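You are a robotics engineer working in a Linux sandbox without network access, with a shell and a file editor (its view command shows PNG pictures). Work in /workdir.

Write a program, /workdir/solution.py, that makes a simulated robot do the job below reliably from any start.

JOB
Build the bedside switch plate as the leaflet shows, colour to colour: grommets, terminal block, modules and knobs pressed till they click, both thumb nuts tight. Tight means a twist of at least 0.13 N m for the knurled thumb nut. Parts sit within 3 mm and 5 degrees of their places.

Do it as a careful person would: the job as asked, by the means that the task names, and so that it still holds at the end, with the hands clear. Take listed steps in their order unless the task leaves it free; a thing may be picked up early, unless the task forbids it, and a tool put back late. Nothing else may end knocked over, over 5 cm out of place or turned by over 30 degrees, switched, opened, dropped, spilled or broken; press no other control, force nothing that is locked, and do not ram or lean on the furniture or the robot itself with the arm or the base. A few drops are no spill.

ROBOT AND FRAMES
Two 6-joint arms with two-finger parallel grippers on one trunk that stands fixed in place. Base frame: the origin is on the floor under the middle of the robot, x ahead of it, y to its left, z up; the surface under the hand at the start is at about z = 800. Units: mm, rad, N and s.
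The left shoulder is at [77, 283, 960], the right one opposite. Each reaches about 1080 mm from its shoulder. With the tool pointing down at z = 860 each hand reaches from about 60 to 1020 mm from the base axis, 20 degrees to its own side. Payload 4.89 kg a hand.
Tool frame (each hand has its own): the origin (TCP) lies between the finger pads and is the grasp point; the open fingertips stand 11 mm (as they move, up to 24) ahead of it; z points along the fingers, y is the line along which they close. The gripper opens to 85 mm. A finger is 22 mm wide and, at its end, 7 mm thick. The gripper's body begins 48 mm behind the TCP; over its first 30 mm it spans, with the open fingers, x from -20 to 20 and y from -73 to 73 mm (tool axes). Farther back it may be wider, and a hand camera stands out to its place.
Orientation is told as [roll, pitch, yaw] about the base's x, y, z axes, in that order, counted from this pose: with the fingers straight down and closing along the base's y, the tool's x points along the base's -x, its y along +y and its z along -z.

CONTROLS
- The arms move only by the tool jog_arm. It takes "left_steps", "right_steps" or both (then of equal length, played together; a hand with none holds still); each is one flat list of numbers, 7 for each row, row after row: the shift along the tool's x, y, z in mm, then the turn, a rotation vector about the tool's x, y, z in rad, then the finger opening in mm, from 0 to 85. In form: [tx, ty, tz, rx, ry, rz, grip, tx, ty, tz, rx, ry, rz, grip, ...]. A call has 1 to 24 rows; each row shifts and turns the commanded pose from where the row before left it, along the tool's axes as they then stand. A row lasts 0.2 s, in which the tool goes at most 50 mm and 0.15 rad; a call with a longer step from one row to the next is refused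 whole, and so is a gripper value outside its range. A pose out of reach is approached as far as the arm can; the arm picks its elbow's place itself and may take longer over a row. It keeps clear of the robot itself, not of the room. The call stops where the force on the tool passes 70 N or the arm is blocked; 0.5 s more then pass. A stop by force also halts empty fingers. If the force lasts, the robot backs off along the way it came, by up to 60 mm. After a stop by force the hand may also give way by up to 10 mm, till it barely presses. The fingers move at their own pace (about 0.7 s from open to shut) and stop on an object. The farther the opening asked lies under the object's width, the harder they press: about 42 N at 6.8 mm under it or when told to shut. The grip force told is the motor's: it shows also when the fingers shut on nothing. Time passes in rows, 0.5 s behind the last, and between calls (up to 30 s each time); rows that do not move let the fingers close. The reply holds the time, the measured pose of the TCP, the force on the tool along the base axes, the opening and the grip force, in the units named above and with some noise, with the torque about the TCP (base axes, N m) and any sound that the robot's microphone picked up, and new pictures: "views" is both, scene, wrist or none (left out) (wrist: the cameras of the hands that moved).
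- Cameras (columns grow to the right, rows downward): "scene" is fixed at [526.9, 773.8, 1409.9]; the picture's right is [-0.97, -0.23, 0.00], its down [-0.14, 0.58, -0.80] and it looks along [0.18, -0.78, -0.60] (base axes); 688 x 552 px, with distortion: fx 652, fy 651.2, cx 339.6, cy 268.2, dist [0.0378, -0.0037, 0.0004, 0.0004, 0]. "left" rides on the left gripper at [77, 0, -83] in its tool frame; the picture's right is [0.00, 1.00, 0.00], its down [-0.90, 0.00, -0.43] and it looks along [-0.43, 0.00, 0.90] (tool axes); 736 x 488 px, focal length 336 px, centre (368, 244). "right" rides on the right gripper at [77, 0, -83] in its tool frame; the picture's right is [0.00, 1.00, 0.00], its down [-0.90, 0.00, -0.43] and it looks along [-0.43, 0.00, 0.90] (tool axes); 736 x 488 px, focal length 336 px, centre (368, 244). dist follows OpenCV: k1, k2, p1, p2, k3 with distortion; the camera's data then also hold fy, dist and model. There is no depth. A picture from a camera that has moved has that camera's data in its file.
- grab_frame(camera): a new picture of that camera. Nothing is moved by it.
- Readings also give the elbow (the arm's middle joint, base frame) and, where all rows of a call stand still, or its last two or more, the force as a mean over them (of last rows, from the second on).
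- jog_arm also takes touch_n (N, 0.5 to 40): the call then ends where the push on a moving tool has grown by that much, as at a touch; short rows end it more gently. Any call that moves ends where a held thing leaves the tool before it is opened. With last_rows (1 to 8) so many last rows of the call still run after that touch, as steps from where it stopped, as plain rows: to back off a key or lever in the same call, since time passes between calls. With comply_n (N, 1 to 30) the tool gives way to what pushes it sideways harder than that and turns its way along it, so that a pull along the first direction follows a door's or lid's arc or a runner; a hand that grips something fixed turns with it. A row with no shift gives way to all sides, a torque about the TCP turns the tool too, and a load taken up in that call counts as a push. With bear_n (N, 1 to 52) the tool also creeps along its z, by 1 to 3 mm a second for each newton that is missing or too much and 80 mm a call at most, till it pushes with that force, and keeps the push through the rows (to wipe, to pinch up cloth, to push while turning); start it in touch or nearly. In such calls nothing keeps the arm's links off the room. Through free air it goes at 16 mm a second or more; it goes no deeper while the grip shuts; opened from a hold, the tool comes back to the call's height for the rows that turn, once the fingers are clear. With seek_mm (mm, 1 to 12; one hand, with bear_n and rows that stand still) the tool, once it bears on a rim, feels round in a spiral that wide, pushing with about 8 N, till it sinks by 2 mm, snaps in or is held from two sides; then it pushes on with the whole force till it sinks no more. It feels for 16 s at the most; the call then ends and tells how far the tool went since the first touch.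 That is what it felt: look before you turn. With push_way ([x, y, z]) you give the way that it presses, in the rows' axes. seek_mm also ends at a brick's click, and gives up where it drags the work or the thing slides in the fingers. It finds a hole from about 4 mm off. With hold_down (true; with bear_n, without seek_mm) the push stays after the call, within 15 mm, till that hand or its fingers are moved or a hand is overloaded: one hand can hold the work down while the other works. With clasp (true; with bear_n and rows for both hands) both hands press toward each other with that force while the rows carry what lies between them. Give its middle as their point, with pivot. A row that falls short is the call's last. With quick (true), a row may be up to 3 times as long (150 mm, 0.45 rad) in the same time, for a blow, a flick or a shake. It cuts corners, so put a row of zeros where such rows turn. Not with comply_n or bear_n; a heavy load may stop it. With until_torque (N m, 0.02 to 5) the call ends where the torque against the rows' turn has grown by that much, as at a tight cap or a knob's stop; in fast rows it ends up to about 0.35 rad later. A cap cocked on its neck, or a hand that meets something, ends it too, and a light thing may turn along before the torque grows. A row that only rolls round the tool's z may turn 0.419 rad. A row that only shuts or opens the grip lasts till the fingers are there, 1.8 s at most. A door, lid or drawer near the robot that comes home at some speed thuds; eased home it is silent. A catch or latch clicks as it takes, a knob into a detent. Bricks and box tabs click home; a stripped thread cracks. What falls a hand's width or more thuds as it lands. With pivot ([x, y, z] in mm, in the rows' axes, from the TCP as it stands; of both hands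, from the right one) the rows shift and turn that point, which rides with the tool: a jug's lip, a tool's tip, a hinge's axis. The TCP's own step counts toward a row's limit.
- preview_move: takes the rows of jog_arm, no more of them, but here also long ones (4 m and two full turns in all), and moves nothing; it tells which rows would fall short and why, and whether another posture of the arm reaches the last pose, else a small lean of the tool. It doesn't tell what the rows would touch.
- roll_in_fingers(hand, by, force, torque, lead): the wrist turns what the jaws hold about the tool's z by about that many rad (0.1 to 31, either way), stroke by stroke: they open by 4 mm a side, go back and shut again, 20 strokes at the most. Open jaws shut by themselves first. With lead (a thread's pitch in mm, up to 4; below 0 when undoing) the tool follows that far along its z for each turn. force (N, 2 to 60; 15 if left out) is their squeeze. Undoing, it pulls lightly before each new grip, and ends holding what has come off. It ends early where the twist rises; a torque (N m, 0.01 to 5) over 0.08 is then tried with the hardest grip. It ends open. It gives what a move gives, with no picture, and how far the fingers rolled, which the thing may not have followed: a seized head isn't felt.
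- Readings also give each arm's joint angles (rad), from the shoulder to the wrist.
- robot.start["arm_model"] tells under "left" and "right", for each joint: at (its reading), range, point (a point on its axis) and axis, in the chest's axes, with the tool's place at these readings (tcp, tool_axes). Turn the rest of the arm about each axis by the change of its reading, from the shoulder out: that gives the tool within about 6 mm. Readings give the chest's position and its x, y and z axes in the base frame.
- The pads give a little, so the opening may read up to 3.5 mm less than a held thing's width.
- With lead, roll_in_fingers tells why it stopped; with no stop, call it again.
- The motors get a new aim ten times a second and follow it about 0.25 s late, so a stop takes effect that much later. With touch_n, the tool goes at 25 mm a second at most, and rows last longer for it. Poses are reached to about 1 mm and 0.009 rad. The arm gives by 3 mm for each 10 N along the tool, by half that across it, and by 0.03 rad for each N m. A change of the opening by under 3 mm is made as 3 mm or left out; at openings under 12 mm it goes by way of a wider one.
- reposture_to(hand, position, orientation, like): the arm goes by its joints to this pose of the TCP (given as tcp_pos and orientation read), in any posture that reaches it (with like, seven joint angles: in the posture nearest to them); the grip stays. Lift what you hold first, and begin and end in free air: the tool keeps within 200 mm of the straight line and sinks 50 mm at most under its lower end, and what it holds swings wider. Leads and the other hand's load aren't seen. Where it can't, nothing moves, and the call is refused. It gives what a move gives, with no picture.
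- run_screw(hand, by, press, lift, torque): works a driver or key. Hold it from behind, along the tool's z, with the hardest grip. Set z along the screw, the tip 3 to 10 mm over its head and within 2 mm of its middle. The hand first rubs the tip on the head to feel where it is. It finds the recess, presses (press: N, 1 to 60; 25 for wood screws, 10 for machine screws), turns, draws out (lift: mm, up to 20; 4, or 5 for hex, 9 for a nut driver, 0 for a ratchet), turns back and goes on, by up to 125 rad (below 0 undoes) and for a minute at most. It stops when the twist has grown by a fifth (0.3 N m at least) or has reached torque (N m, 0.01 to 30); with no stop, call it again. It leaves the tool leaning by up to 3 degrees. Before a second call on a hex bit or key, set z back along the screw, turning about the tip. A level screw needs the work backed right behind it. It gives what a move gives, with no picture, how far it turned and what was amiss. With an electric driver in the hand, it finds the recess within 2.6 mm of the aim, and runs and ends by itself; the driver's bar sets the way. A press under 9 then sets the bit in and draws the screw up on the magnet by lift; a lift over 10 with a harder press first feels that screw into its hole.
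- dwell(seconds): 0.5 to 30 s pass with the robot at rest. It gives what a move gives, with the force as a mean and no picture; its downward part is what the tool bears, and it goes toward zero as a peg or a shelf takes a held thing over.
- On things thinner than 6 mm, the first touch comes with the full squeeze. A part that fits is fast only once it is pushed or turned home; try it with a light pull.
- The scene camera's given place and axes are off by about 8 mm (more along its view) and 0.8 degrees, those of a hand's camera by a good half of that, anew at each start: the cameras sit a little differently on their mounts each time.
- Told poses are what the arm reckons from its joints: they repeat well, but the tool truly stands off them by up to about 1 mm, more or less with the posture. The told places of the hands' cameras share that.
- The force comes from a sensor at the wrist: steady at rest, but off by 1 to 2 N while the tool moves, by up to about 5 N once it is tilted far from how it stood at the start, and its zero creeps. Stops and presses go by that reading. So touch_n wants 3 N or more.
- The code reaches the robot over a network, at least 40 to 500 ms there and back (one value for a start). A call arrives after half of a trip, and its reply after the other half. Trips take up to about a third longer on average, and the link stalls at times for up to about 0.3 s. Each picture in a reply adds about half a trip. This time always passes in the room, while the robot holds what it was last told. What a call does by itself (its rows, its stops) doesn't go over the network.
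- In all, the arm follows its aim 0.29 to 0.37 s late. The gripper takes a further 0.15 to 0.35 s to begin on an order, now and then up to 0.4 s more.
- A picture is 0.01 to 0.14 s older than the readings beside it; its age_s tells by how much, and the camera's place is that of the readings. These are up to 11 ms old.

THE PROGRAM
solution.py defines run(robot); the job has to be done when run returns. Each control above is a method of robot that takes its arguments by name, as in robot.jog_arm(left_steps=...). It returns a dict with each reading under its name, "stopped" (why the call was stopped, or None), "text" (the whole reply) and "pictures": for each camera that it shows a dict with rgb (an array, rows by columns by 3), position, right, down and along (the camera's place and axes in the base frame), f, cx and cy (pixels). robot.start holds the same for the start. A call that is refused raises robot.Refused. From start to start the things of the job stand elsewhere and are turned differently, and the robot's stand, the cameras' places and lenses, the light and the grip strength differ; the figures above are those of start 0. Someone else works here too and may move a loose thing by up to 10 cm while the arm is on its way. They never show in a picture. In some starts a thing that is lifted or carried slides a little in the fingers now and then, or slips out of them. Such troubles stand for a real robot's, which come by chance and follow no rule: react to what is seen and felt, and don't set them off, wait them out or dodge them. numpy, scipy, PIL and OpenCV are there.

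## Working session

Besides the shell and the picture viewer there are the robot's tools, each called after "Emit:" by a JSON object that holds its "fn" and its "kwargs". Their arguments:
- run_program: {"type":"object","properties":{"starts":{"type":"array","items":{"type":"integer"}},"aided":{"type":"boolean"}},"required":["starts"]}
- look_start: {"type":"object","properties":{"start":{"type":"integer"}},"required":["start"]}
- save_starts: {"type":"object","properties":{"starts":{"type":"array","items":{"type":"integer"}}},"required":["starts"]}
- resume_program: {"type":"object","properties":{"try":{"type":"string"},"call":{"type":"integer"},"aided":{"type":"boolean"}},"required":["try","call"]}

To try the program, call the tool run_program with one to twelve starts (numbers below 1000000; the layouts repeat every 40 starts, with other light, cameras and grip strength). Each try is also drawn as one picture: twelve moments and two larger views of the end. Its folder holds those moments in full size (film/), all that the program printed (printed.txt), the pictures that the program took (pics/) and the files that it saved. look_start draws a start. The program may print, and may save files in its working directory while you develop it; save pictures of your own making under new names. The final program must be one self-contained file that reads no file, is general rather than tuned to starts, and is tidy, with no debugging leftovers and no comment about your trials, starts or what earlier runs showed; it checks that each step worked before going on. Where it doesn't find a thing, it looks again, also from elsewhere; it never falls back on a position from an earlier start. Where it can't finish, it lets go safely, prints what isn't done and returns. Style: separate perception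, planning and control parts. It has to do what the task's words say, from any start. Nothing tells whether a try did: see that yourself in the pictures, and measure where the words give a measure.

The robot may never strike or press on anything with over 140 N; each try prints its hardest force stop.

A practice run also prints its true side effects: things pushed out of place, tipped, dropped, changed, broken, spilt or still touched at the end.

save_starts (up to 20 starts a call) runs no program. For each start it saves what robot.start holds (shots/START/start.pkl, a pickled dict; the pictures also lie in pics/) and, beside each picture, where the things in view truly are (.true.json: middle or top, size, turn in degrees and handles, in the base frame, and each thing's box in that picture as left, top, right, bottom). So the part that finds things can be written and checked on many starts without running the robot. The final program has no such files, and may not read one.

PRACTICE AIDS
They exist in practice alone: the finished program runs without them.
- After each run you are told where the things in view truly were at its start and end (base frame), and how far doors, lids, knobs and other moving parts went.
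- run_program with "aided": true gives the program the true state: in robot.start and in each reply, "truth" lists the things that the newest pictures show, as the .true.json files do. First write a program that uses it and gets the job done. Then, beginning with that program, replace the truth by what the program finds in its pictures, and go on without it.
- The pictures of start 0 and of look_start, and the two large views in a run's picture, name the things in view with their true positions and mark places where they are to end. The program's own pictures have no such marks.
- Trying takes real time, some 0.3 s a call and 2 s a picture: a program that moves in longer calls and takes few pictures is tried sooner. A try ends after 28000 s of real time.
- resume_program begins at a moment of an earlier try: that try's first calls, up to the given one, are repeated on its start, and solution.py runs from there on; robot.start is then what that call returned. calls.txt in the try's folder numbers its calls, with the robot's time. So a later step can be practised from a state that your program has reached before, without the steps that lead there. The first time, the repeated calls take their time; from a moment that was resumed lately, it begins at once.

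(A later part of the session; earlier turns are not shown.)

```bash
cd /workdir; cat src/35_scene.py
```

```text
def support(shape, pose, views, others):
    """The share of the shape's visible edges that the views show where the pose puts them."""
    traces = [Trace(view, shape, pose, others) for view in views]
    shown = np.hstack([trace.support()[trace.distinct()] for trace in traces])
    return float(shown.sum() / max(len(shown), 15))


def spot_box(view):
    """The back box's rough pose from its blue stripe, and how well its edges bear that out."""
    _, red, blue = cv2.split(view.shades())
    grid = np.stack(np.meshgrid(np.arange(400, 1150, 2.0), np.arange(-450, 450, 2.0), [BOX_HEIGHT + BASE]), -1)[:, :, 0]
    blueness = view.read(np.clip(blue - red, -0.2, 0.6), view.project(grid))
    stripes = cv2.blur(blueness, (6, 96)) - cv2.blur(blueness, (22, 124))
    peaks = stripes == ndimage.maximum_filter(stripes, 31)
    found = []
    for place in grid[peaks][np.argsort(-stripes[peaks])[:3]]:
        guess = Pose(None, place - STRIPE.middles[0])
        pose = fit(BACK_BOX, guess, belief((15, 15, 8), (0.02, 0.02, 0.04)), [view], Solids(), (4, 3, 2), search=25)
        ray = pose.p - view.camera.p
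        level = pose.p + ray * (BOX_HEIGHT - pose.p[2]) / ray[2]
        found.append((support(BACK_BOX, pose, [view], Solids()), Pose(axes_from(UP, pose.R[:, 0]), level)))
    return max(found, key=lambda pair: pair[0])


def calibrate(mount, views, guess):
    """Solves for a camera's mount and colour cast and the box's pose. Returns the last and its support."""
    found = []
    for depth in (-9, 0, 9):
        pose, mount.error = guess, Pose(None, UP * depth)
        for search in (40, 8):
            pose = fit(BACK_BOX, guess, belief((12, 12, 1), (0.003, 0.003, 0.03)), views, Solids(), (4, 4, 3, 2),
                       search, mount, pose)
        found.append((support(BACK_BOX, pose, views, Solids()), pose, mount.error))
    share, pose, mount.error = max(found, key=lambda trial: trial[0])
    grey = pose.place(list(itertools.product(range(-115, 135, 8), range(-345, 345, 8), [BOARD])))
    mount.cast = np.zeros(2)
    mount.cast = np.median(np.vstack([
        view.read(view.shades(), view.project(grey[view.shows(grey, BACK_BOX.solids.grown(12).at(pose))])[None])[0]
        for view in views]), 0)[1:]
    return share, pose


def track(shape, expected, tight, loose, views, others):
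    """A shape's pose and support: as expected within the tight belief, unless it clearly lies elsewhere."""
    kept = fit(shape, expected, tight, views, others, (4, 3, 2, 2))
    moved = fit(shape, expected, loose, views, others, (7, 5, 3, 2), search=16)
    kept_share, moved_share = (support(shape, pose, views, others) for pose in (kept, moved))
    return (moved, moved_share) if moved_share > kept_share + 0.08 else (kept, kept_share)


def in_hand(shape, expected, view, others):
    """A held part's pose: as it was taken, unless it has clearly sunk or swung between the fingers."""
    axes, pivot = view.tool.R, view.tool.place(UP * 15) - expected.place(shape.middle)
    return track(shape, expected, belief((0.5, 0.2, 0.08), (0.002, 0.004, 0.002), axes, pivot),
                 belief((0.08, 0.2, 3), (0.002, 0.002 * shape.radius, 0.002), axes, pivot), [view], others)[0]


class Patch:
    """A view's evidence for a colour (-1 to 1), on a grid that faces the camera through a point."""

    def __init__(self, view, evidence, centre, radius, cell):
        self.cell, self.distance = cell, norm(centre - view.camera.p)
        self.frame = Pose(axes_from(centre - view.camera.p, view.camera.R[:, 0]), centre)
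        self.half = math.ceil(radius / cell)
        steps = np.arange(-self.half, self.half + 1) * cell
        points = self.frame.place(np.stack([*np.meshgrid(steps, steps), np.zeros((len(steps),) * 2)], -1))
        pixels = view.project(points)
        self.values = view.read(evidence, pixels) * ((pixels > 0) & (pixels < view.size)).all(2)

    def cells(self, points):
        local = self.frame.local(points)
        return local[..., :2] * (self.distance / self.cell) / (self.distance + local[..., 2:])

    def silhouettes(self, hulls):
        """One image for each pose; hulls holds, for each solid, its corners in all the poses."""
        images = np.zeros((len(hulls[0]), *self.values.shape), np.float32)
        for corners in hulls:
            for image, pixels in zip(images, self.cells(corners) + self.half + 0.5):
                fill_hull(image, pixels, 1)
        return images

    def cover(self, hulls, places):
        """The evidence that each pose's silhouette covers when it is shifted to each place."""
        size = (fft.next_fast_len(2 * self.half + 1, True),) * 2
        sums = fft.irfft2(fft.rfft2(self.silhouettes(hulls), size).conj() * fft.rfft2(self.values, size), size)
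        columns, rows = np.round(self.cells(places)).astype(int).T % size[0]
        return sums[:, rows, columns] * self.cell ** 2


@functools.lru_cache(maxsize=None)
def attitudes(kind):
    """Sets of axes to try for a loose part: one for each face to rest on, and some in which it leans."""
    groups = [[up] for up in kind.faces()]
    if kind.long:
        groups += [[turn(EY * roll) @ turn(EX * pitch) @ UP for roll in rolls for pitch in (0, 0.25, 0.5)]
                   for rolls in ((-0.3, 0, 0.3), (-0.6, 0.6), (-0.95, 0.95))]
    else:
        for polars in np.radians([(22.5, 45, 67.5), (112.5, 135, 157.5)]):
            counts = [1 if kind.round else 2 * round(3.5 * math.sin(polar)) for polar in polars]
            groups.append([turn(UP * math.pi * i / count) @ turn(EY * polar) @ UP
                           for polar, count in zip(polars, counts) for i in range(count)])
        if not kind.round:
            groups.append([turn(UP * math.pi * i / 8) @ EX for i in (1, 2, 3, 5, 6, 7)])
    step = 0.085 if kind.long else min(0.3, 5 / kind.shape.radius)

    def headings(up):
        whole = 2 * math.pi if abs(up[2]) < 1 or kind.keyed else step if kind.round else math.pi
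        level = axes_from(up, vec(0.6, 0.8, 0.01)).T
        return [turn(UP * yaw) @ level for yaw in np.linspace(0, whole, math.ceil(whole / step), endpoint=False)]

    return [np.array([R for up in ups for R in headings(up)]) for ups in groups]


class Sighting:
    """A loose part where it was last seen."""

    def __init__(self, kind, pose, score=0.0, edges=0.0, fill=0.0):
        self.kind, self.pose, self.score, self.edges, self.fill = kind, pose, score, edges, fill

    @property
    def middle(self):
        return self.pose.place(self.kind.shape.middle)

    @property
    def sure(self):
        return self.edges > 0.25 and self.fill > 0.35 and self.score > 0.58

    def solids(self):
        return self.kind.shape.solids.at(self.pose)

    def bounds(self):
        corners = self.pose.place(self.kind.corners)
        return span(*zip(corners.min(0), corners.max(0)))


def darkness(view, pose):
    """On a log scale, how much darker the view is at the pose's origin than all round it."""
    spokes = np.array([turn(UP * math.pi * i / 6) @ EX for i in range(12)])
    inner, outer = view.read(view.rgb, view.project(pose.place([1.2 * spokes, 6.3 * spokes]))).max(2) + 6.0
    return math.log(np.percentile(outer, 20) / np.median(inner))


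def best_of(sightings):
    return max(sightings, key=lambda sighting: sighting.score, default=None)


class Finder:
    """Looks for one kind of part in some views, passing over the colour that known solids explain."""

    def __init__(self, scene, kind, views, explained):
        self.scene, self.kind, self.views = scene, kind, views
        self.others = scene.solids()
        self.evidence = {}
        for view in views:
            evidence = view.colours[kind.colour] / np.float32(127.5) - 1
            self.evidence[view] = view.paint(evidence, explained.grown(1.5) + view.gripper, 0)

    def likely_places(self):
        """Places over the ground that have the colour in most of the views, the best first."""
        points = self.scene.ground + UP * min(11, self.kind.shape.high[2])
        total, seen = np.zeros(points.shape[:2]), np.full(points.shape[:2], 0.01)
        for view in self.views:
            pixels = view.project(points)
            value = view.read(self.evidence[view], pixels) * ((pixels > 0) & (pixels < view.size)).all(2)
            total += np.maximum(value, 0)
            seen += value != 0
        radius = self.kind.shape.radius / self.scene.CELL
        density = ndimage.gaussian_filter(total / np.maximum(seen, 1), 0.4 * radius)
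        peaks = (density == ndimage.maximum_filter(density, int(radius) | 1)) & (density > 0.15)
        return points[peaks][np.argsort(-density[peaks])]

    def best_views(self, place):
        around = place + 0.6 * self.kind.shape.radius * vec(EX, -EX, EY, -EY, UP * 0.1)
        ranked = sorted(((view.shows(around, self.others).mean(), view) for view in self.views),
                        key=lambda pair: norm(pair[1].camera.p - place) / (pair[0] + 0.01) ** 2)
        return [view for share, view in ranked[:3] if share > 0.5]

    def scan(self, place, views):
        """For each way to lie, the unlike poses near a place whose silhouettes best cover the colour."""
        kind, middle = self.kind, self.kind.shape.middle
        cell, stray = (3.5, 55) if kind.long else (1.3, 12)
        steps = np.arange(-stray, stray + 0.1, max(cell, 1.5))
        places = place + vec(*itertools.product(steps, steps, np.arange(-6, 13, 3)))
        heights = (places[:, 2] - self.scene.fixed().top(places)).astype(np.float32)
        patches = [Patch(view, self.evidence[view], place, kind.shape.radius + stray, cell) for view in views]
        kept = []
        for group in attitudes(kind):
            found = []
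            for turns in np.array_split(group, math.ceil(len(group) / 40)):
                turned = [(corners - middle) @ turns.transpose(0, 2, 1) + place for corners in kind.body.corners()]
                resting = -((kind.corners - middle) @ turns[:, 2].T).min(0).astype(np.float32)
                cover = sum(patch.cover(turned, places) for patch in patches)
                cover -= 0.15 * kind.shape.radius * np.minimum(np.abs(heights - resting[:, None]), 6)
                found += [(row.max(), Pose(R, places[row.argmax()] - R @ middle)) for R, row in zip(turns, cover)]
            unlike = []
            for cover, pose in sorted(found, key=lambda pair: -pair[0]):
                if len(unlike) < 4 - kind.long and all(kind.alike(pose.R, other.R) > 0.55 for _, other in unlike):
                    unlike.append((cover, pose))
            kept += unlike
        best = max(cover for cover, _ in kept)
        return [pose for cover, pose in kept if cover > (0.8 if kind.long else 0.6) * best]

    def mark_agreement(self, pose, views):
        """How well the views show the part's marks and its hole on the ends that should have them."""
        kind, votes = self.kind, []
        others = self.others + kind.shape.solids.at(pose)
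        for view in views:
            facing = float(unit(view.camera.p - pose.p) @ pose.z)
            for point, colour in kind.marks:
                point = pose.place([point])
                if facing > 0.3 and view.shows(point, others)[0]:
                    votes.append(view.read(view.colours[colour], view.project(point)[None])[0, 0] / 127.5 - 1)
            if kind.hole and abs(facing) > 0.35:
                ends = kind.hole - vec(0, 1.3, 2.6) if facing > 0 else vec(0, 1.3, 2.6)
                hollow = max(darkness(view, pose.shifted(pose.z * end)) for end in ends)
                hollow = ramp(hollow, 0.12, 0.45)
                votes.append(facing ** 2 * (-3 * hollow if facing > 0 else 4 * hollow - 3))
        return float(np.sum(votes) / max(len(votes), 2))

    def judged(self, pose, views, bonus):
        kind, fills, spills = self.kind, [], []
        for view in views:
            patch = Patch(view, self.evidence[view], pose.place(kind.shape.middle), 1.1 * kind.shape.radius + 5, 1.0)
            inside = patch.silhouettes([corners[None] for corners in kind.body.at(pose).corners()])[0] > 0
            rim = ndimage.binary_dilation(inside, iterations=4) & ~inside
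            fills.append(patch.values[inside])
            spills.append(patch.values[rim])
        fill, spill = (np.maximum(values, 0).sum() / max(np.count_nonzero(values), 0.5 * len(values), 1)
                       for values in map(np.hstack, (fills, spills)))
        edges = support(kind.shape, pose, views, self.others)
        score = edges + 0.5 * (fill - spill) + 0.1 * self.mark_agreement(pose, views) + bonus
        buried = np.mean(self.scene.fixture().distance(pose.place(kind.corners)) < -4)
        score += 0.05 * (pose.z[2] > 0.95) - 2 * buried
        return Sighting(kind, pose, score, edges, fill)

    def refined(self, pose, views):
        """The better of a free fit from this pose and one that rests flat."""
        shape = self.kind.shape
        reaches = (6, 4, 3, 2) if self.kind.long else (4, 3, 2)
        free = fit(shape, pose, belief(4, 0.3), views, self.others, reaches)
        found = [self.judged(free, views, 0)]
        flat = self.scene.settled(self.kind, free)
        if self.kind.alike(flat.R, free.R) < 0.45 and abs(flat.place(shape.middle)[2] - found[0].middle[2]) < 7:
            flat = fit(shape, flat, belief((4, 4, 0.5), (0.004, 0.004, 0.3)), views, self.others, (3, 2, 2))
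            found.append(self.judged(flat, views, 0.04))
        return best_of(found)

    def readings(self, place, guesses=()):
        """Readings of what lies at a place: the likeliest poses, refined, and the best of them turned round."""
        views, shape = self.best_views(place), self.kind.shape
        if not views:
            return []
        rough = [fit(shape, pose, belief(3, 0.1), views, self.others, (4, 3), search=3)
                 for pose in self.scan(place, views)]
        rough.sort(key=lambda pose: -self.judged(pose, views, 0).score)
        found = [self.refined(pose, views) for pose in [*rough[:4], *guesses]]
        score = 0.4
        while found and best_of(found).score > score + 0.05:
            best = best_of(found)
            score = best.score
            for axis in best.pose.R.T[:1 if self.kind.round else 3]:
                found.append(self.refined(best.pose.turned(axis * math.pi, best.middle), views))
        return found


class Scene:
    """What is known of the work place: the board, the box, the parts in it and the loose ones."""

    CELL = 3.0

    def __init__(self, box):
        self.box, self.board = box, box
        self.fitted, self.loose = [], []
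        self.ground = None

    def built(self, without=None):
        return joined(kind.shape.solids.at(self.box @ Pose(None, seat))
                      for kind, seat in self.fitted if kind is not without)

    def fixture(self):
        return BACK_BOX.solids.at(self.box) + (WORK_BOARD.solids + CLEATS + TABLE_TOP).at(self.board)

    def fixed(self):
        return self.fixture() + self.built()

    def holder(self, kind, views, hiding):
        """Follows the box, which may have slid, in these views; returns the frame of this kind's seats."""
        box, _ = track(BACK_BOX, self.box, belief((1, 1, 0.3), (0.002, 0.002, 0.006)),
                       belief((8, 8, 2), (0.01, 0.01, 0.03)), views, self.built() + hiding)
        level = Pose(axes_from(self.box.z, box.R[:, 0]), (*box.p[:2], self.box.p[2]))
        self.box, self.board = level, level @ self.box.inverse() @ self.board
        if not kind.host:
            return box
        seat = Pose(None, dict(self.fitted)[kind.host])
        others = BACK_BOX.solids.at(box) + self.built(kind.host) + hiding
        host = fit(kind.host.shape, box @ seat, belief((1, 1, 0.2), (0.001, 0.001, 0.01)), views, others, (4, 3, 2))
        return host @ seat.inverse()

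    def seated(self, kind, seat, views):
        """The part in or just over its place as these views show it, in the box's frame; or None."""
        shape = kind.shape
        box = self.holder(kind, views, shape.solids.at(self.box @ Pose(None, seat)).grown(2))
        self.survey(views)
        finder = Finder(self, kind, views, Solids())

        def in_place(sighting):
            pose = box.inverse() @ sighting.pose
            x, y, z = pose.p - seat
            return math.hypot(x, y) < 2.8 and -2 < z < kind.entry + 2 and kind.alike(pose.R, np.eye(3)) < 0.25

        weight = belief((1, 1, 2), (0.03, 0.03, 0.02))
        found = finder.readings(box.place(seat + shape.middle + UP * kind.rest))
        for height in np.arange(0, kind.entry + 1, 3):
            pose = fit(shape, box @ Pose(None, seat + UP * height), weight, views, finder.others)
            found.append(finder.judged(pose, views, 0))
        best = max(filter(in_place, found), key=lambda sighting: sighting.edges, default=None)
        if not best or best.edges < (0.55 if kind.long else 0.45 if kind.clicks else 0.35) or best.fill < 0.4:
            return None
        if any(other.edges > best.edges + 0.1 and other.score > best.score for other in found):
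            return None
        return Sighting(kind, box.inverse() @ best.pose, best.score, best.edges, best.fill)

    def nearest(self, kind, place):
        found = [sighting for sighting in self.loose if sighting.kind is kind]
        return min(found, key=lambda sighting: norm(sighting.middle - place), default=None)

    def solids(self):
        return self.fixed() + joined(sighting.solids() for sighting in self.loose)

    def settled(self, kind, pose):
        """The nearest pose in which a part rests flat on the ground under it."""
        R = turn_onto(pose.R @ kind.nearest_face(pose.R[2]), UP) @ pose.R
        middle = pose.place(kind.shape.middle)
        middle[2] = self.fixed().top(middle[None])[0] - ((kind.corners - kind.shape.middle) @ R[2]).min()
        return Pose(R, middle - R @ kind.shape.middle)

    def over_box(self, point, margin=0):
        return (np.abs(self.box.local(point)[:2]) < BACK_BOX.high[:2] + margin).all()

    def coloured(self, colour, strictly=False):
        """The known things that have this colour and, unless strictly, those that may show it in places."""
        own = {"blue": STRIPE, "white": STEEL + CLEATS, "black": STEEL, "brass": BACK_BOX.solids + CLEATS}
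        solids = Solids() if strictly else own.get(colour, Solids()).at(self.box)
        things = [(kind, self.box @ Pose(None, seat)) for kind, seat in self.fitted]
        for kind, pose in things + [(sighting.kind, sighting.pose) for sighting in self.loose]:
            in_places = ((kind.long and colour == "black") or (kind is FRAME and colour != "brass")
                         or (kind is BLOCK and colour == "brass"))
            if colour == kind.colour or (in_places and not strictly):
                solids += kind.shape.solids.at(pose)
        return solids

    def missing(self):
        """The kinds of which a part is neither fitted nor seen, the large ones first."""
        kinds = [kind for kind, _ in LEAFLET]
        for kind in [kind for kind, _ in self.fitted] + [sighting.kind for sighting in self.loose]:
            kinds.remove(kind)
        return sorted(kinds, key=lambda kind: -kind.shape.radius)

    def survey(self, views):
        """Maps the ground on which parts may lie, and sorts the views' colours."""
        grid = np.meshgrid(np.arange(-400, 156, self.CELL), np.arange(-500, 480, self.CELL), [0])
        self.ground = self.board.place(np.stack(grid, -1)[:, :, 0])
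        self.ground[..., 2] = self.fixed().top(self.ground)
        for view in views:
            if view.colours is None:
                view.sort_colours(BACK_BOX.solids.at(self.box).grown(3) + CLEATS.at(self.board))

    def update(self, views, doubted=None, on_box=None):
        """Checks the loose parts that these views show, and looks in them for the missing ones.

        One of the kind on_box is looked for in and on the box as well.
        """
        self.survey(views)
        for sighting in list(self.loose):
            self.loose.remove(sighting)
            kind = sighting.kind
            finder = Finder(self, kind, views, self.coloured(kind.colour, self.over_box(sighting.middle, 15)))
            showing = finder.best_views(sighting.middle)
            if sighting is doubted:
                sighting = best_of(finder.readings(sighting.middle, [sighting.pose]))
            elif len(showing) > 1:
                sighting = finder.refined(sighting.pose, showing)
            if sighting and sighting.sure:
                self.loose.append(sighting)
        for kind in self.missing():
            finder = Finder(self, kind, views, self.coloured(kind.colour))
            found = [sighting for place in finder.likely_places()[:5] for sighting in finder.readings(place)]
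            best = best_of(found + (self.readings_on_box(kind, views) if kind is on_box else []))
            if best and best.sure:
                self.loose.append(best)

    def readings_on_box(self, kind, views):
        finder = Finder(self, kind, views, self.coloured(kind.colour, strictly=True))
        if kind.long:
            places = self.box.place(list(itertools.product([0], (-70, 0, 70), (12, 31, 50))))
        else:
            places = [place for place in finder.likely_places() if self.over_box(place)][:5]
        return [sighting for place in places for sighting in finder.readings(place)]
```

```bash
cd /workdir; cat src/40_planning.py
```

```text
# ======================================================================================
# Planning
# ======================================================================================

def kept_out(y, steps):
    return joined(span((x, 900), y, (TABLE, TABLE + height)) for x, height in steps)


# Room left, in the board's frame, to the leaflet and the press beyond it and the tools at its ends.
FAR_SIDE = (kept_out((-230, 900), ((168, 22), (176, 45), (186, 75), (200, 110), (220, 170), (250, 300)))
            + kept_out((-395, -250), ((159, 30), (187, 75), (200, 330))) + kept_out((-900, -230), [(215, 330)]))
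BOARD_ENDS = (kept_out((382, 900), ((-10, 212), (60, 236))) + kept_out((450, 900), [(-900, 100)])
              + kept_out((-900, -520), [(-900, 180)]))
OVER_PARTS, OVER_BOX = BOARD + 52, 72       # carried things stay above these heights of the box's frame
HOVER = 36                                  # the hand's last look at a part is from this far over its grip
HEADINGS = [turn(UP * math.pi * i / 4) @ EX for i in range(8)]
MOST_LEAN = math.radians(61)


def leanings(angles):
    """Tool directions: straight down, and leaning to all sides by these angles."""
    return [-UP] + [turn(heading * angle) @ -UP for angle in angles for heading in HEADINGS]


def tool_axes(direction, yaw):
    return turn_onto(-UP, direction) @ turn(UP * yaw) @ TOOL_DOWN


LOOKING_AXES = np.array([tool_axes(direction, yaw) for direction in leanings((0.25, 0.5))
                         for yaw in np.arange(12) * math.pi / 6])


@functools.lru_cache(maxsize=None)
def hand_points(opening):
    """Points that cover the hand, in the tool frame, and the room that each of them needs."""
    solids = gripper_solids(opening)
    points, room = [CAMERA.p - 8 * CAMERA.z], [36]
    meshes = [(4, 0), (6, 0), (8, 0), (15, 2)] * 2 + [(25, 3), (20, 5), (17, 4)]
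    for middle, half, (spacing, margin) in zip(solids.middles, solids.halves, meshes):
        grid = vec(*itertools.product(*(np.linspace(-1, 1, math.ceil(2 * size / spacing) + 1) for size in half)))
        skin = grid[np.abs(grid).max(1) == 1]
        points += list(middle + skin * half)
        room += [margin] * len(skin)
    return np.array(points), np.array(room, float)


def leading_edge(axes):
    """From the middle of the shut fingertips to where they first meet level ground."""
    half, thick = FINGER[0][:2]
    corners = vec(*itertools.product((half, -half), (thick, -thick), [0])) @ axes.T
    return corners[corners[:, 2] < corners[:, 2].min() + 1.2].mean(0)


def arched(values):
    """The lowest concave sequence that is nowhere under the values."""
    values = np.array(values, float)
    for _ in range(len(values) ** 2):
        values[1:-1] = np.maximum(values[1:-1], (values[:-2] + values[2:]) / 2)
    return values


class Kinematics:
    """An arm's reach and the room that it takes, with the elbow up."""

    def __init__(self, model, chest):
        points = np.array(model["point"]) + chest
        across, along = vec(*model["axis"][1]), vec(*model["tool_axes"][2])
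        self.hub = points[0]
        self.upper = norm(np.cross(points[3] - points[1], across))
        self.fore = norm(np.cross(points[4] - points[3], across))
        self.offset = (points[5] - self.hub) @ across
        self.link = abs((points[6] - points[5]) @ vec(*model["axis"][5]))
        self.hand = (model["tcp"] + chest - points[5]) @ along
        self.roll_limit = model["range"][6][1] - 0.12
        self.side = np.sign(self.hub[1])
        self.park = Pose(TOOL_DOWN, (380, 480 * self.side, 1130))

    def wrist(self, p, z):
        """The wrist's centre, the normal of the arm's plane, and the axis of the wrist's middle joint."""
        centre = p - self.hand * z
        x, y = (centre - self.hub)[:2]
        pan = math.atan2(y, x) - math.asin(min(1, max(-1, self.offset / math.hypot(x, y))))
        across = vec(-math.sin(pan), math.cos(pan), 0)
        return centre, across, unit(np.cross(z, across))

    def roll(self, tool):
        axis = self.wrist(tool.p, tool.z)[2]
        return math.atan2(-np.cross(axis, tool.R[:, 0]) @ tool.z, -axis @ tool.R[:, 0])

    def slack(self, tool):
        """How much farther the arm could stretch."""
        centre, across, axis = self.wrist(tool.p, tool.z)
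        return self.upper + self.fore - norm(centre - self.link * axis - self.offset * across - self.hub)

    def reaches(self, tool, grace=0):
        before_trunk = (tool.p - self.hand * tool.z)[0] > 330 - grace
        return before_trunk and self.slack(tool) > 4 - grace and abs(self.roll(tool)) < self.roll_limit + 0.02 * grace

    def covering(self, tool, opening):
        """Points that cover the hand, the wrist and the forearm, and the room that each needs."""
        centre, across, axis = self.wrist(tool.p, tool.z)
        knuckle = centre - self.link * axis
        chord = knuckle - self.offset * across - self.hub
        along = min(self.upper, (self.upper ** 2 - self.fore ** 2 + chord @ chord) / (2 * norm(chord)))
        elbow = along * unit(chord) + math.sqrt(self.upper ** 2 - along ** 2) * unit(np.cross(chord, across))
        links = [(tool.p - 150 * tool.z, centre - 20 * tool.z), (centre, knuckle),
                 (knuckle, self.hub + chord), (self.hub + chord, self.hub + elbow)]
        arm = np.vstack([np.linspace(a, b, 5) for a, b in links])
        points, room = hand_points(round(opening))
        return np.vstack([tool.place(points), arm]), np.hstack([room, np.repeat([52, 60, 85, 85], 5)])

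    def path(self, a, b):
        """Poses on the straight way from a to b; the wrist rolls the way that its range allows."""
        first, last = self.roll(a), self.roll(b)
        lean = unit(np.cross(a.z, b.z)) * angle_between(a.z, b.z)
        count = max(1, math.ceil(max(norm(b.p - a.p) / 22, (norm(lean) + abs(last - first)) / 0.11)))
        poses = []
        for share in np.linspace(0, 1, count + 1):
            p, z = a.p + (b.p - a.p) * share, turn(lean * share) @ a.z
            poses.append(Pose(turn(z * (first + (last - first) * share)) @ axes_from(z, -self.wrist(p, z)[2]), p))
        return poses


def closings(kind, up):
    """The directions, in the part's frame, along which the fingers can close on it, with its width."""
    if kind.round:
        level = unit(np.cross(UP, up + 1e-3 * EY))
        axes = [turn(UP * math.pi * i / 8) @ level for i in range(8)] if abs(up[2]) > 0.85 else [level, UP]
    else:
        axes = [EX, EY, UP]
    half = kind.waist.halves[0]
    widths = [kind.shape.high[2] if axis is UP else 2 * (half[0] if kind.round else half @ axis) for axis in axes]
    if kind.web and up[2] > 0.99:
        axes, widths = axes + [EY], widths + [WEB]
    return [(axis * side, width) for axis, width in zip(axes, widths) for side in SIDES
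            if width < 70 and abs(axis @ up) < 0.8]


def grip_axes(kind, up, faces, most_lean):
    """Tool axes, in the part's frame, that lean little enough both now and with one of the faces up.

    Each comes with the part's width between the fingers, that face, and the two leans.
    """
    for (closing, width), pitch in itertools.product(closings(kind, up), np.radians(np.arange(-82.5, 83, 7.5))):
        approach = turn(closing * pitch) @ unit(closing * (closing @ up) - up)
        for face in faces(closing):
            leans = angle_between(approach, -up), angle_between(approach, -face)
            if leans[0] < MOST_LEAN and leans[1] < most_lean and abs(face @ closing) < 0.1:
                yield np.column_stack([np.cross(closing, approach), closing, approach]), width, face, leans


def best_hold(kind, axes, width, floors):
    """The grip with these tool axes that lays the most pad on the part, and a measure of that.

    Each floor is a direction of the part and the height along it that the fingers stay above.
    """
    across, closing, approach = axes.T
    waist = kind.web if width == WEB else kind.waist
    if closing[2]:
        middle, half = kind.shape.middle, vec(3, 3, 0)
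    else:
        middle, half = waist.middles[0], np.minimum(waist.halves[0], 12) * (UP if kind.round else 1 - abs(closing))
    aside, deep = (grid.reshape(-1, 1) for grid in np.meshgrid(np.arange(-12, 13, 0.5), np.arange(-6, 14, 0.5)))

    def covered(points):
        return ramp(np.abs(points @ across - aside), 12, 9) * ramp(deep - points @ approach, -1.5, 2)

    contact = vec(*itertools.product(*(np.linspace(-size, size, 7 if size else 1) for size in 0.86 * half)))
    merit = covered(contact).mean(1) + 0.003 * (deep - np.abs(aside))[:, 0]
    if width == WEB:
        rims = vec(*((side * (waist.halves[0, 0] + x), 0, half[2]) for x in range(-1, 20, 2) for side in SIDES))
        merit[covered(rims).max(1) > 0] = 0
    tips = middle + aside * across + deep * approach
    for up, floor in floors:
        merit[tips @ up - 11 * abs(across @ up) - (width / 2 + 14) * abs(closing @ up) < floor] = 0
    return Pose(axes, tips[merit.argmax()] - approach * tip_length(width)), merit.max() * (0.6 if closing[2] else 1)


def grips(kind, up, faces, most_lean, sinkings):
    """Grips on a part, each with its cost, the face that it leaves free to be turned up, and the width.

    faces gives those directions of the part for a closing direction; sinkings are heights over
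    its lowest point that the fingers may then keep to.
    """
    for axes, width, face, (lean, last_lean) in grip_axes(kind, up, faces, most_lean):
        if kind.long:
            shifts = [(EY * y, 0.008 * abs(y)) for y in (0, 28, -28, 50, -50)[:3 if width == WEB else 5]]
        else:
            shifts = [(axes[:, 0] * x, 0.25 * abs(x)) for x in (0, 4, -4, 7, -7)[:5 if lean < 0.3 else 1]]
        for sunk, higher in itertools.product(sinkings, (0, 3, 7, 14)):
            floors = [(up, min(2, kind.sunk) + higher), (face, sunk)]
            grip, hold = best_hold(kind, axes, width, [(way, min(kind.corners @ way) + over) for way, over in floors])
            cost = (lean ** 2 + 1.5 * last_lean ** 2 + 0.5 * (lean + last_lean) + 0.8 * (width == WEB)
                    - 2 * min(hold, 0.65) - 0.1 * hold + 2 * (hold < 0.3) + 0.3 * (sunk < 0))
            if hold > 0.18:
                yield from ((cost + extra, grip.shifted(shift), face, width) for shift, extra in shifts)


class Carry:
    """A planned carry: the arm, the tool's pose in the part's frame, and the part's goal."""

    def __init__(self, arm, sighting, grip, face, width, opening):
        self.arm, self.sighting, self.kind, self.grip = arm, sighting, sighting.kind, grip
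        self.face = face                        # the part's direction that is to end up
        self.width, self.opening = width, opening
        self.goal, self.final = None, False

    @property
    def away(self):
        """The way from which the hand comes to the part."""
        closing = self.sighting.pose.R @ self.grip.R[:, 1]
        return unit(UP - closing * closing[2])

    def laid(self, heading):
        """The part's axes when that face of it is up and the fingers close along the heading."""
        return axes_from(UP, heading) @ axes_from(self.face, self.grip.R[:, 1]).T


class Planner:
    """Finds poses and ways that the arms reach and that keep clear of what is in the scene."""

    def __init__(self, scene, kinematics):
        self.scene, self.kinematics = scene, kinematics
        self.failed = []                        # tool poses in which a grip went wrong
        self.slides = []                        # from where and by what shift parts were to be slid
        self.taken = Solids()                   # clearings in which something unseen was felt

    def obstacles(self, arm, without=None):
        """All that an arm has to keep clear of, the other arm in its park too."""
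        side = -self.kinematics[arm].side
        parked = span((-200, 520), (370 * side, 600 * side), (1085, 1500))
        loose = joined(sighting.solids() for sighting in self.scene.loose if sighting is not without)
        return self.scene.fixed() + loose + (FAR_SIDE + BOARD_ENDS).at(self.scene.board) + parked

    def free(self, arm, tools, openings, obstacles, margin):
        """Whether the arm reaches all these poses and keeps the margin there at all these openings."""
        kinematics = self.kinematics[arm]
        if not all(kinematics.reaches(tool, max(0, -margin)) for tool in tools):
            return False
        for tool, opening in itertools.product(tools, openings):
            points, room = kinematics.covering(tool, opening)
            close = np.linalg.norm(points - tool.p, axis=1) + room < 110
            for chosen, solids in ((close, obstacles.near(tool.p, 115 + margin)), (~close, obstacles)):
                if (solids.distance(points[chosen]) - room[chosen]).min() < margin:
                    return False
        corners = np.vstack(obstacles.corners())
        return all(gripper_solids(round(opening)).distance(tool.local(corners)).min() >= margin
                   for tool, opening in itertools.product(tools, openings))

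    def route(self, arm, start, goal, openings, load):
        """Poses from over the start to over the goal; load holds a held part's corners in the tool frame."""
        kinematics, scene = self.kinematics[arm], self.scene
        below = (slab(3000, 3000, (TABLE, OVER_PARTS)) + slab(110, 210, (TABLE, OVER_BOX))).at(scene.box)
        below += BOARD_ENDS.at(scene.board) + joined(sighting.bounds() for sighting in scene.loose).grown(6)
        far_side = FAR_SIDE.at(scene.board)

        def cover(tool):
            points, rooms = zip(*(kinematics.covering(tool, opening) for opening in openings))
            return np.vstack([*points, tool.place(load)]), np.hstack([*rooms, np.zeros(len(load))])

        def lift(tool):
            points, room = cover(tool)
            return max(0, (below.top(points) + room - points[:, 2]).max())

        def pull(tool):
            for back in range(0, 200, 4):
                points, room = cover(tool.shifted(-EX * back))
                if kinematics.slack(tool.shifted(-EX * back)) > 3 and (far_side.distance(points) - room).min() > 0:
                    break
            return back

        tools = kinematics.path(start, goal)
        for need, way in ((lift, UP), (pull, -EX), (lift, UP)):
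            tools = [tool.shifted(way * amount) for tool, amount in zip(tools, arched([need(tool) for tool in tools]))]
        return tools

    def viewpoints(self, arm, now, target, distance, count, slant=0.6, apart=0.75, axis=None):
        """Tool poses that show the target from different sides, along the axis if one is given."""
        kinematics, obstacles, fixed = self.kinematics[arm], self.obstacles(arm), self.scene.fixed()
        tools = [Pose(R, target - R @ CAMERA.place(UP * distance)) for R in LOOKING_AXES]
        sights = -LOOKING_AXES @ CAMERA.z
        rolls = vec(*map(kinematics.roll, tools))
        costs = 0.3 * np.arccos(-LOOKING_AXES[:, 2, 2]) + 3 * np.maximum(np.arccos(sights[:, 2]) - slant, 0)
        if axis is not None:
            costs -= 2 * np.abs(sights @ axis)
        around = target + 6 * vec(EX, -EX, EY, -EY, UP)
        chosen = []
        for _ in range(count):
            for index in np.argsort(costs + 0.07 * np.abs(rolls - kinematics.roll(now))):
                tool = tools[index]
                if fixed.hide(around, tool.place(CAMERA.p)).sum() < 2 and self.free(arm, [tool], [85], obstacles, 12):
                    break
            else:
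                break
            now = tool
            chosen.append(tool)
            unlike = np.arccos(np.clip(sights @ sights[index], -1, 1)) + 0.15 * np.abs(rolls - rolls[index])
            costs = costs + 2 * np.maximum(apart - unlike, 0)
        return chosen

    def approach(self, point, opening, arm, without=None):
        """The arm and the most upright tool pose that bring the fingertips down to a point."""
        obstacles = {name: self.obstacles(name, without) for name in self.kinematics}
        for direction in leanings((0.07, 0.14, 0.25, 0.4, 0.55)):
            for name, yaw in itertools.product(sorted(obstacles, key=lambda name: name != arm), (1, -1, 0, 2)):
                R = tool_axes(direction, yaw * math.pi / 2)
                tool = Pose(R, point - direction * tip_length(opening) - (0 if opening else 0.8 * leading_edge(R)))
                if self.free(name, [tool, tool.shifted(UP * 15)], [opening], obstacles[name], 0.3):
                    return name, tool
        return None, None

    def slide(self, sighting, arm):
        """For a part that cannot be taken: an arm, a tool pose on its top, and a shift that frees it."""
        outline, middle = sighting.pose.place(sighting.kind.shape.points), sighting.middle
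        top = outline[outline[:, 2] > outline[:, 2].max() - 1.5].mean(0)
        name, tool = self.approach(top + UP * 3, 0, arm, sighting)
        if not name:
            return None
        obstacles, ground = self.obstacles(name, sighting), self.scene.fixed()
        beside = obstacles.over(outline[:, 2].min() + 3).near(middle, 200)
        least = min(beside.distance(outline).min(), 3) - 1
        in_vain = [unit(shift) for start, shift in self.slides if norm(start - middle) < 8]
        shifts = []
        for heading in (turn(UP * math.pi * i / 8) @ EX for i in range(16)):
            tries = sum(heading @ other > 0.75 for other in in_vain)
            for shift in np.outer(np.arange(10, 90, 10), heading):
                room = beside.distance(outline + shift).min()
                drop = np.ptp(ground.top(middle + vec(0 * shift, shift, shift + 12 * heading)))
                if room < least or drop > 2 or not self.free(name, [tool.shifted(shift)], [0], obstacles, 0.3):
                    break
                upright = Pose(TOOL_DOWN, middle + shift + UP * 50)
                slack = max(kinematics.slack(upright) for kinematics in self.kinematics.values())
                shifts.append((min(room, 30) + 2 * min(slack, 20) - 0.05 * norm(shift) - 30 * tries, shift))
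        return (name, tool, max(shifts, key=lambda pair: pair[0])[1]) if shifts else None

    def failures_like(self, tool):
        return sum(norm(tool.p - other.p) < 25 and (np.abs((tool.R * other.R).sum(0)) > 0.93).all()
                   for other in self.failed)

    def takings(self, sighting, faces, most_lean, sinkings, arm, suits=bool):
        """The carries that begin with a free grip on the part, the best first; arm is the one preferred."""
        pose, options = sighting.pose, {}
        for cost, grip, face, width in grips(sighting.kind, pose.R[2], faces, most_lean, sinkings):
            tool = pose @ grip
            failures = self.failures_like(tool)
            for name, kinematics in self.kinematics.items():
                slack, roll = kinematics.slack(tool), abs(kinematics.roll(tool))
                if failures < 2 and slack > 0 and roll < kinematics.roll_limit:
                    total = cost + failures + 0.15 * (name != arm) + 0.02 * roll + 0.002 * max(0, 60 - slack)
                    options[total] = Carry(name, sighting, grip, face, width, width + 16)
                    options[total + 0.6] = Carry(name, sighting, grip, face, width, width + 7)
        obstacles, given = {name: self.obstacles(name, sighting) for name in self.kinematics}, set()
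        for carry in map(options.get, sorted(options)):
            way = (carry.arm, *carry.face, *carry.grip.R.flat)
            if way not in given and suits(carry):
                tools = [(pose @ carry.grip).shifted(carry.away * height) for height in (0, 12, HOVER)]
                margin = 0.1 * (carry.opening - carry.width) - 0.2
                if self.free(carry.arm, tools, [carry.opening, carry.width], obstacles[carry.arm], margin):
                    given.add(way)
                    yield carry

    def seats(self, carry, goal, margin):
        """Whether the part, held as it is, can be brought down to this seat and let go."""
        top = self.scene.box.p[2] + OVER_BOX - goal.p[2]
        tools = [(goal @ carry.grip).shifted(UP * height) for height in (top, top / 2, 0)]
        return self.kinematics[carry.arm].reaches(tools[0], max(0, -margin)) and self.free(
            carry.arm, tools, [carry.width + 5, carry.width], self.obstacles(carry.arm, carry.sighting), margin)

    def insertion(self, sighting, seat, arm, most_lean):
        """A carry straight to the seat."""
        kind, box = sighting.kind, self.scene.box

        def finds_seat(carry):
            now = sighting.pose @ carry.grip
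            goals = [Pose(carry.laid(box.R @ heading), box.place(seat)) for heading in HEADINGS[::2]]
            goals.sort(key=lambda goal: 4 * abs((goal @ carry.grip).R[1, 1]) + now.angle_to(goal @ carry.grip))
            goals = (goal for goal in goals if kind.alike(goal.R, box.R) < 0.1 and self.seats(carry, goal, 0.3))
            carry.goal, carry.final = next(goals, None), True
            return carry.goal

        return next(self.takings(sighting, lambda closing: [UP], most_lean, [kind.sunk], arm, finds_seat), None)

    def needed_lean(self, kind, seat):
        """The least lean of the tool with which an arm reaches over the seat."""
        over = self.scene.box.place(seat * (1, 1, 0)) + UP * (OVER_BOX + kind.sunk + 6)
        for lean, side in itertools.product(np.radians(np.arange(0, 31, 7.5)), SIDES):
            R = turn(EX * side * lean) @ tool_axes(-UP, math.pi / 2)
            if any(kinematics.slack(Pose(R, over - 23 * R[:, 2])) > 4 for kinematics in self.kinematics.values()):
                break
        return lean

    def clearings(self, sighting):
        """Level places with room round them where the part can be set down, the handiest first."""
        scene, radius = self.scene, sighting.kind.shape.radius
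        places = scene.board.place(list(itertools.product((-215, -85, -45, 0, 45), range(-300, 301, 30), [0])))
        fixed = scene.fixed()
        places[:, 2] = fixed.top(places)
        rims = fixed.top(places[:, None] + (radius + 15) * np.array(HEADINGS))
        loose = joined(other.solids() for other in scene.loose if other is not sighting)
        room = (loose + self.taken + BACK_BOX.solids.at(scene.box)).distance(places + UP * 8) - radius
        costs = (np.linalg.norm(places - sighting.middle, axis=1) + np.linalg.norm(places - scene.box.p, axis=1)
                 + 3 * np.maximum(places[:, 0] - 720, 0) + 4 * np.maximum(60 - room, 0)
                 + 150 * (places[:, 2] < scene.board.p[2] + BOARD - 5))
        good = (room > 22) & (np.abs(rims - places[:, 2:]).max(1) < 2) & (places[:, 2] < scene.board.p[2] + BOARD + 5)
        chosen = []
        for place in places[good][np.argsort(costs[good])]:
            if len(chosen) < 8 and all(norm(place - other) > 70 for other in chosen):
                chosen.append(place)
        return chosen

    def layings(self, carry):
        """Poses, in one clearing after another, in which the held part or a fingertip meets the ground."""
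        kind, now = carry.kind, carry.sighting.pose
        obstacles = self.obstacles(carry.arm, carry.sighting)
        fingers = carry.grip.place(hand_points(round(carry.width))[0])
        lowest = min((kind.corners @ carry.face).min(), (fingers @ carry.face).min() - 1)
        turns = sorted(map(carry.laid, HEADINGS), key=lambda R: now.angle_to(Pose(R)))
        for place in self.clearings(carry.sighting):
            goals = (Pose(R, place - R @ kind.shape.middle * (1, 1, 0) - UP * lowest) for R in turns)
            yield (goal for goal in goals if self.free(
                carry.arm, [(goal @ carry.grip).shifted(UP * height) for height in (2, 50)], [carry.width + 16], obstacles, 2))

    def staging(self, sighting, faces, arm, then):
        """A carry to a clearing with one of these faces up, from where `then` finds a way on."""
        trials = ((carry, goal) for carry in itertools.islice(self.takings(sighting, faces, MOST_LEAN, (2, -2), arm), 10)
                  for goals in self.layings(carry) for goal in itertools.islice(goals, 4))
        for carry, goal in itertools.islice(trials, 20):
            if self.supposing(sighting, self.scene.settled(sighting.kind, goal), then):
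                carry.goal = goal
                return carry
        return None

    def supposing(self, sighting, pose, plan):
        """What the plan would find if the part lay in this pose."""
        actual, sighting.pose = sighting.pose, pose
        found = plan(sighting)
        sighting.pose = actual
        return found

    def plan(self, sighting, seat, arm):
        """The next carry on a part's way to its seat: there, or to stand it up, or to lay it handier."""
        most_lean = self.needed_lean(sighting.kind, seat) + 0.15

        def insert(part):
            return self.insertion(part, seat, arm, most_lean)

        def stand_up(part):
            return self.staging(part, lambda closing: [UP], arm, insert)

        def sides(closing):
            return [] if closing[2] else [np.cross(closing, UP) * side for side in SIDES]

        carry = insert(sighting) or stand_up(sighting) or self.insertion(sighting, seat, arm, 0.55)
        resting = sighting.kind.nearest_face(sighting.pose.R[2])
        if not carry and resting[2] < 0.5:
            carry = self.staging(sighting, sides, arm, stand_up)
        return carry or self.staging(sighting, lambda closing: [resting], arm, bool)
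```

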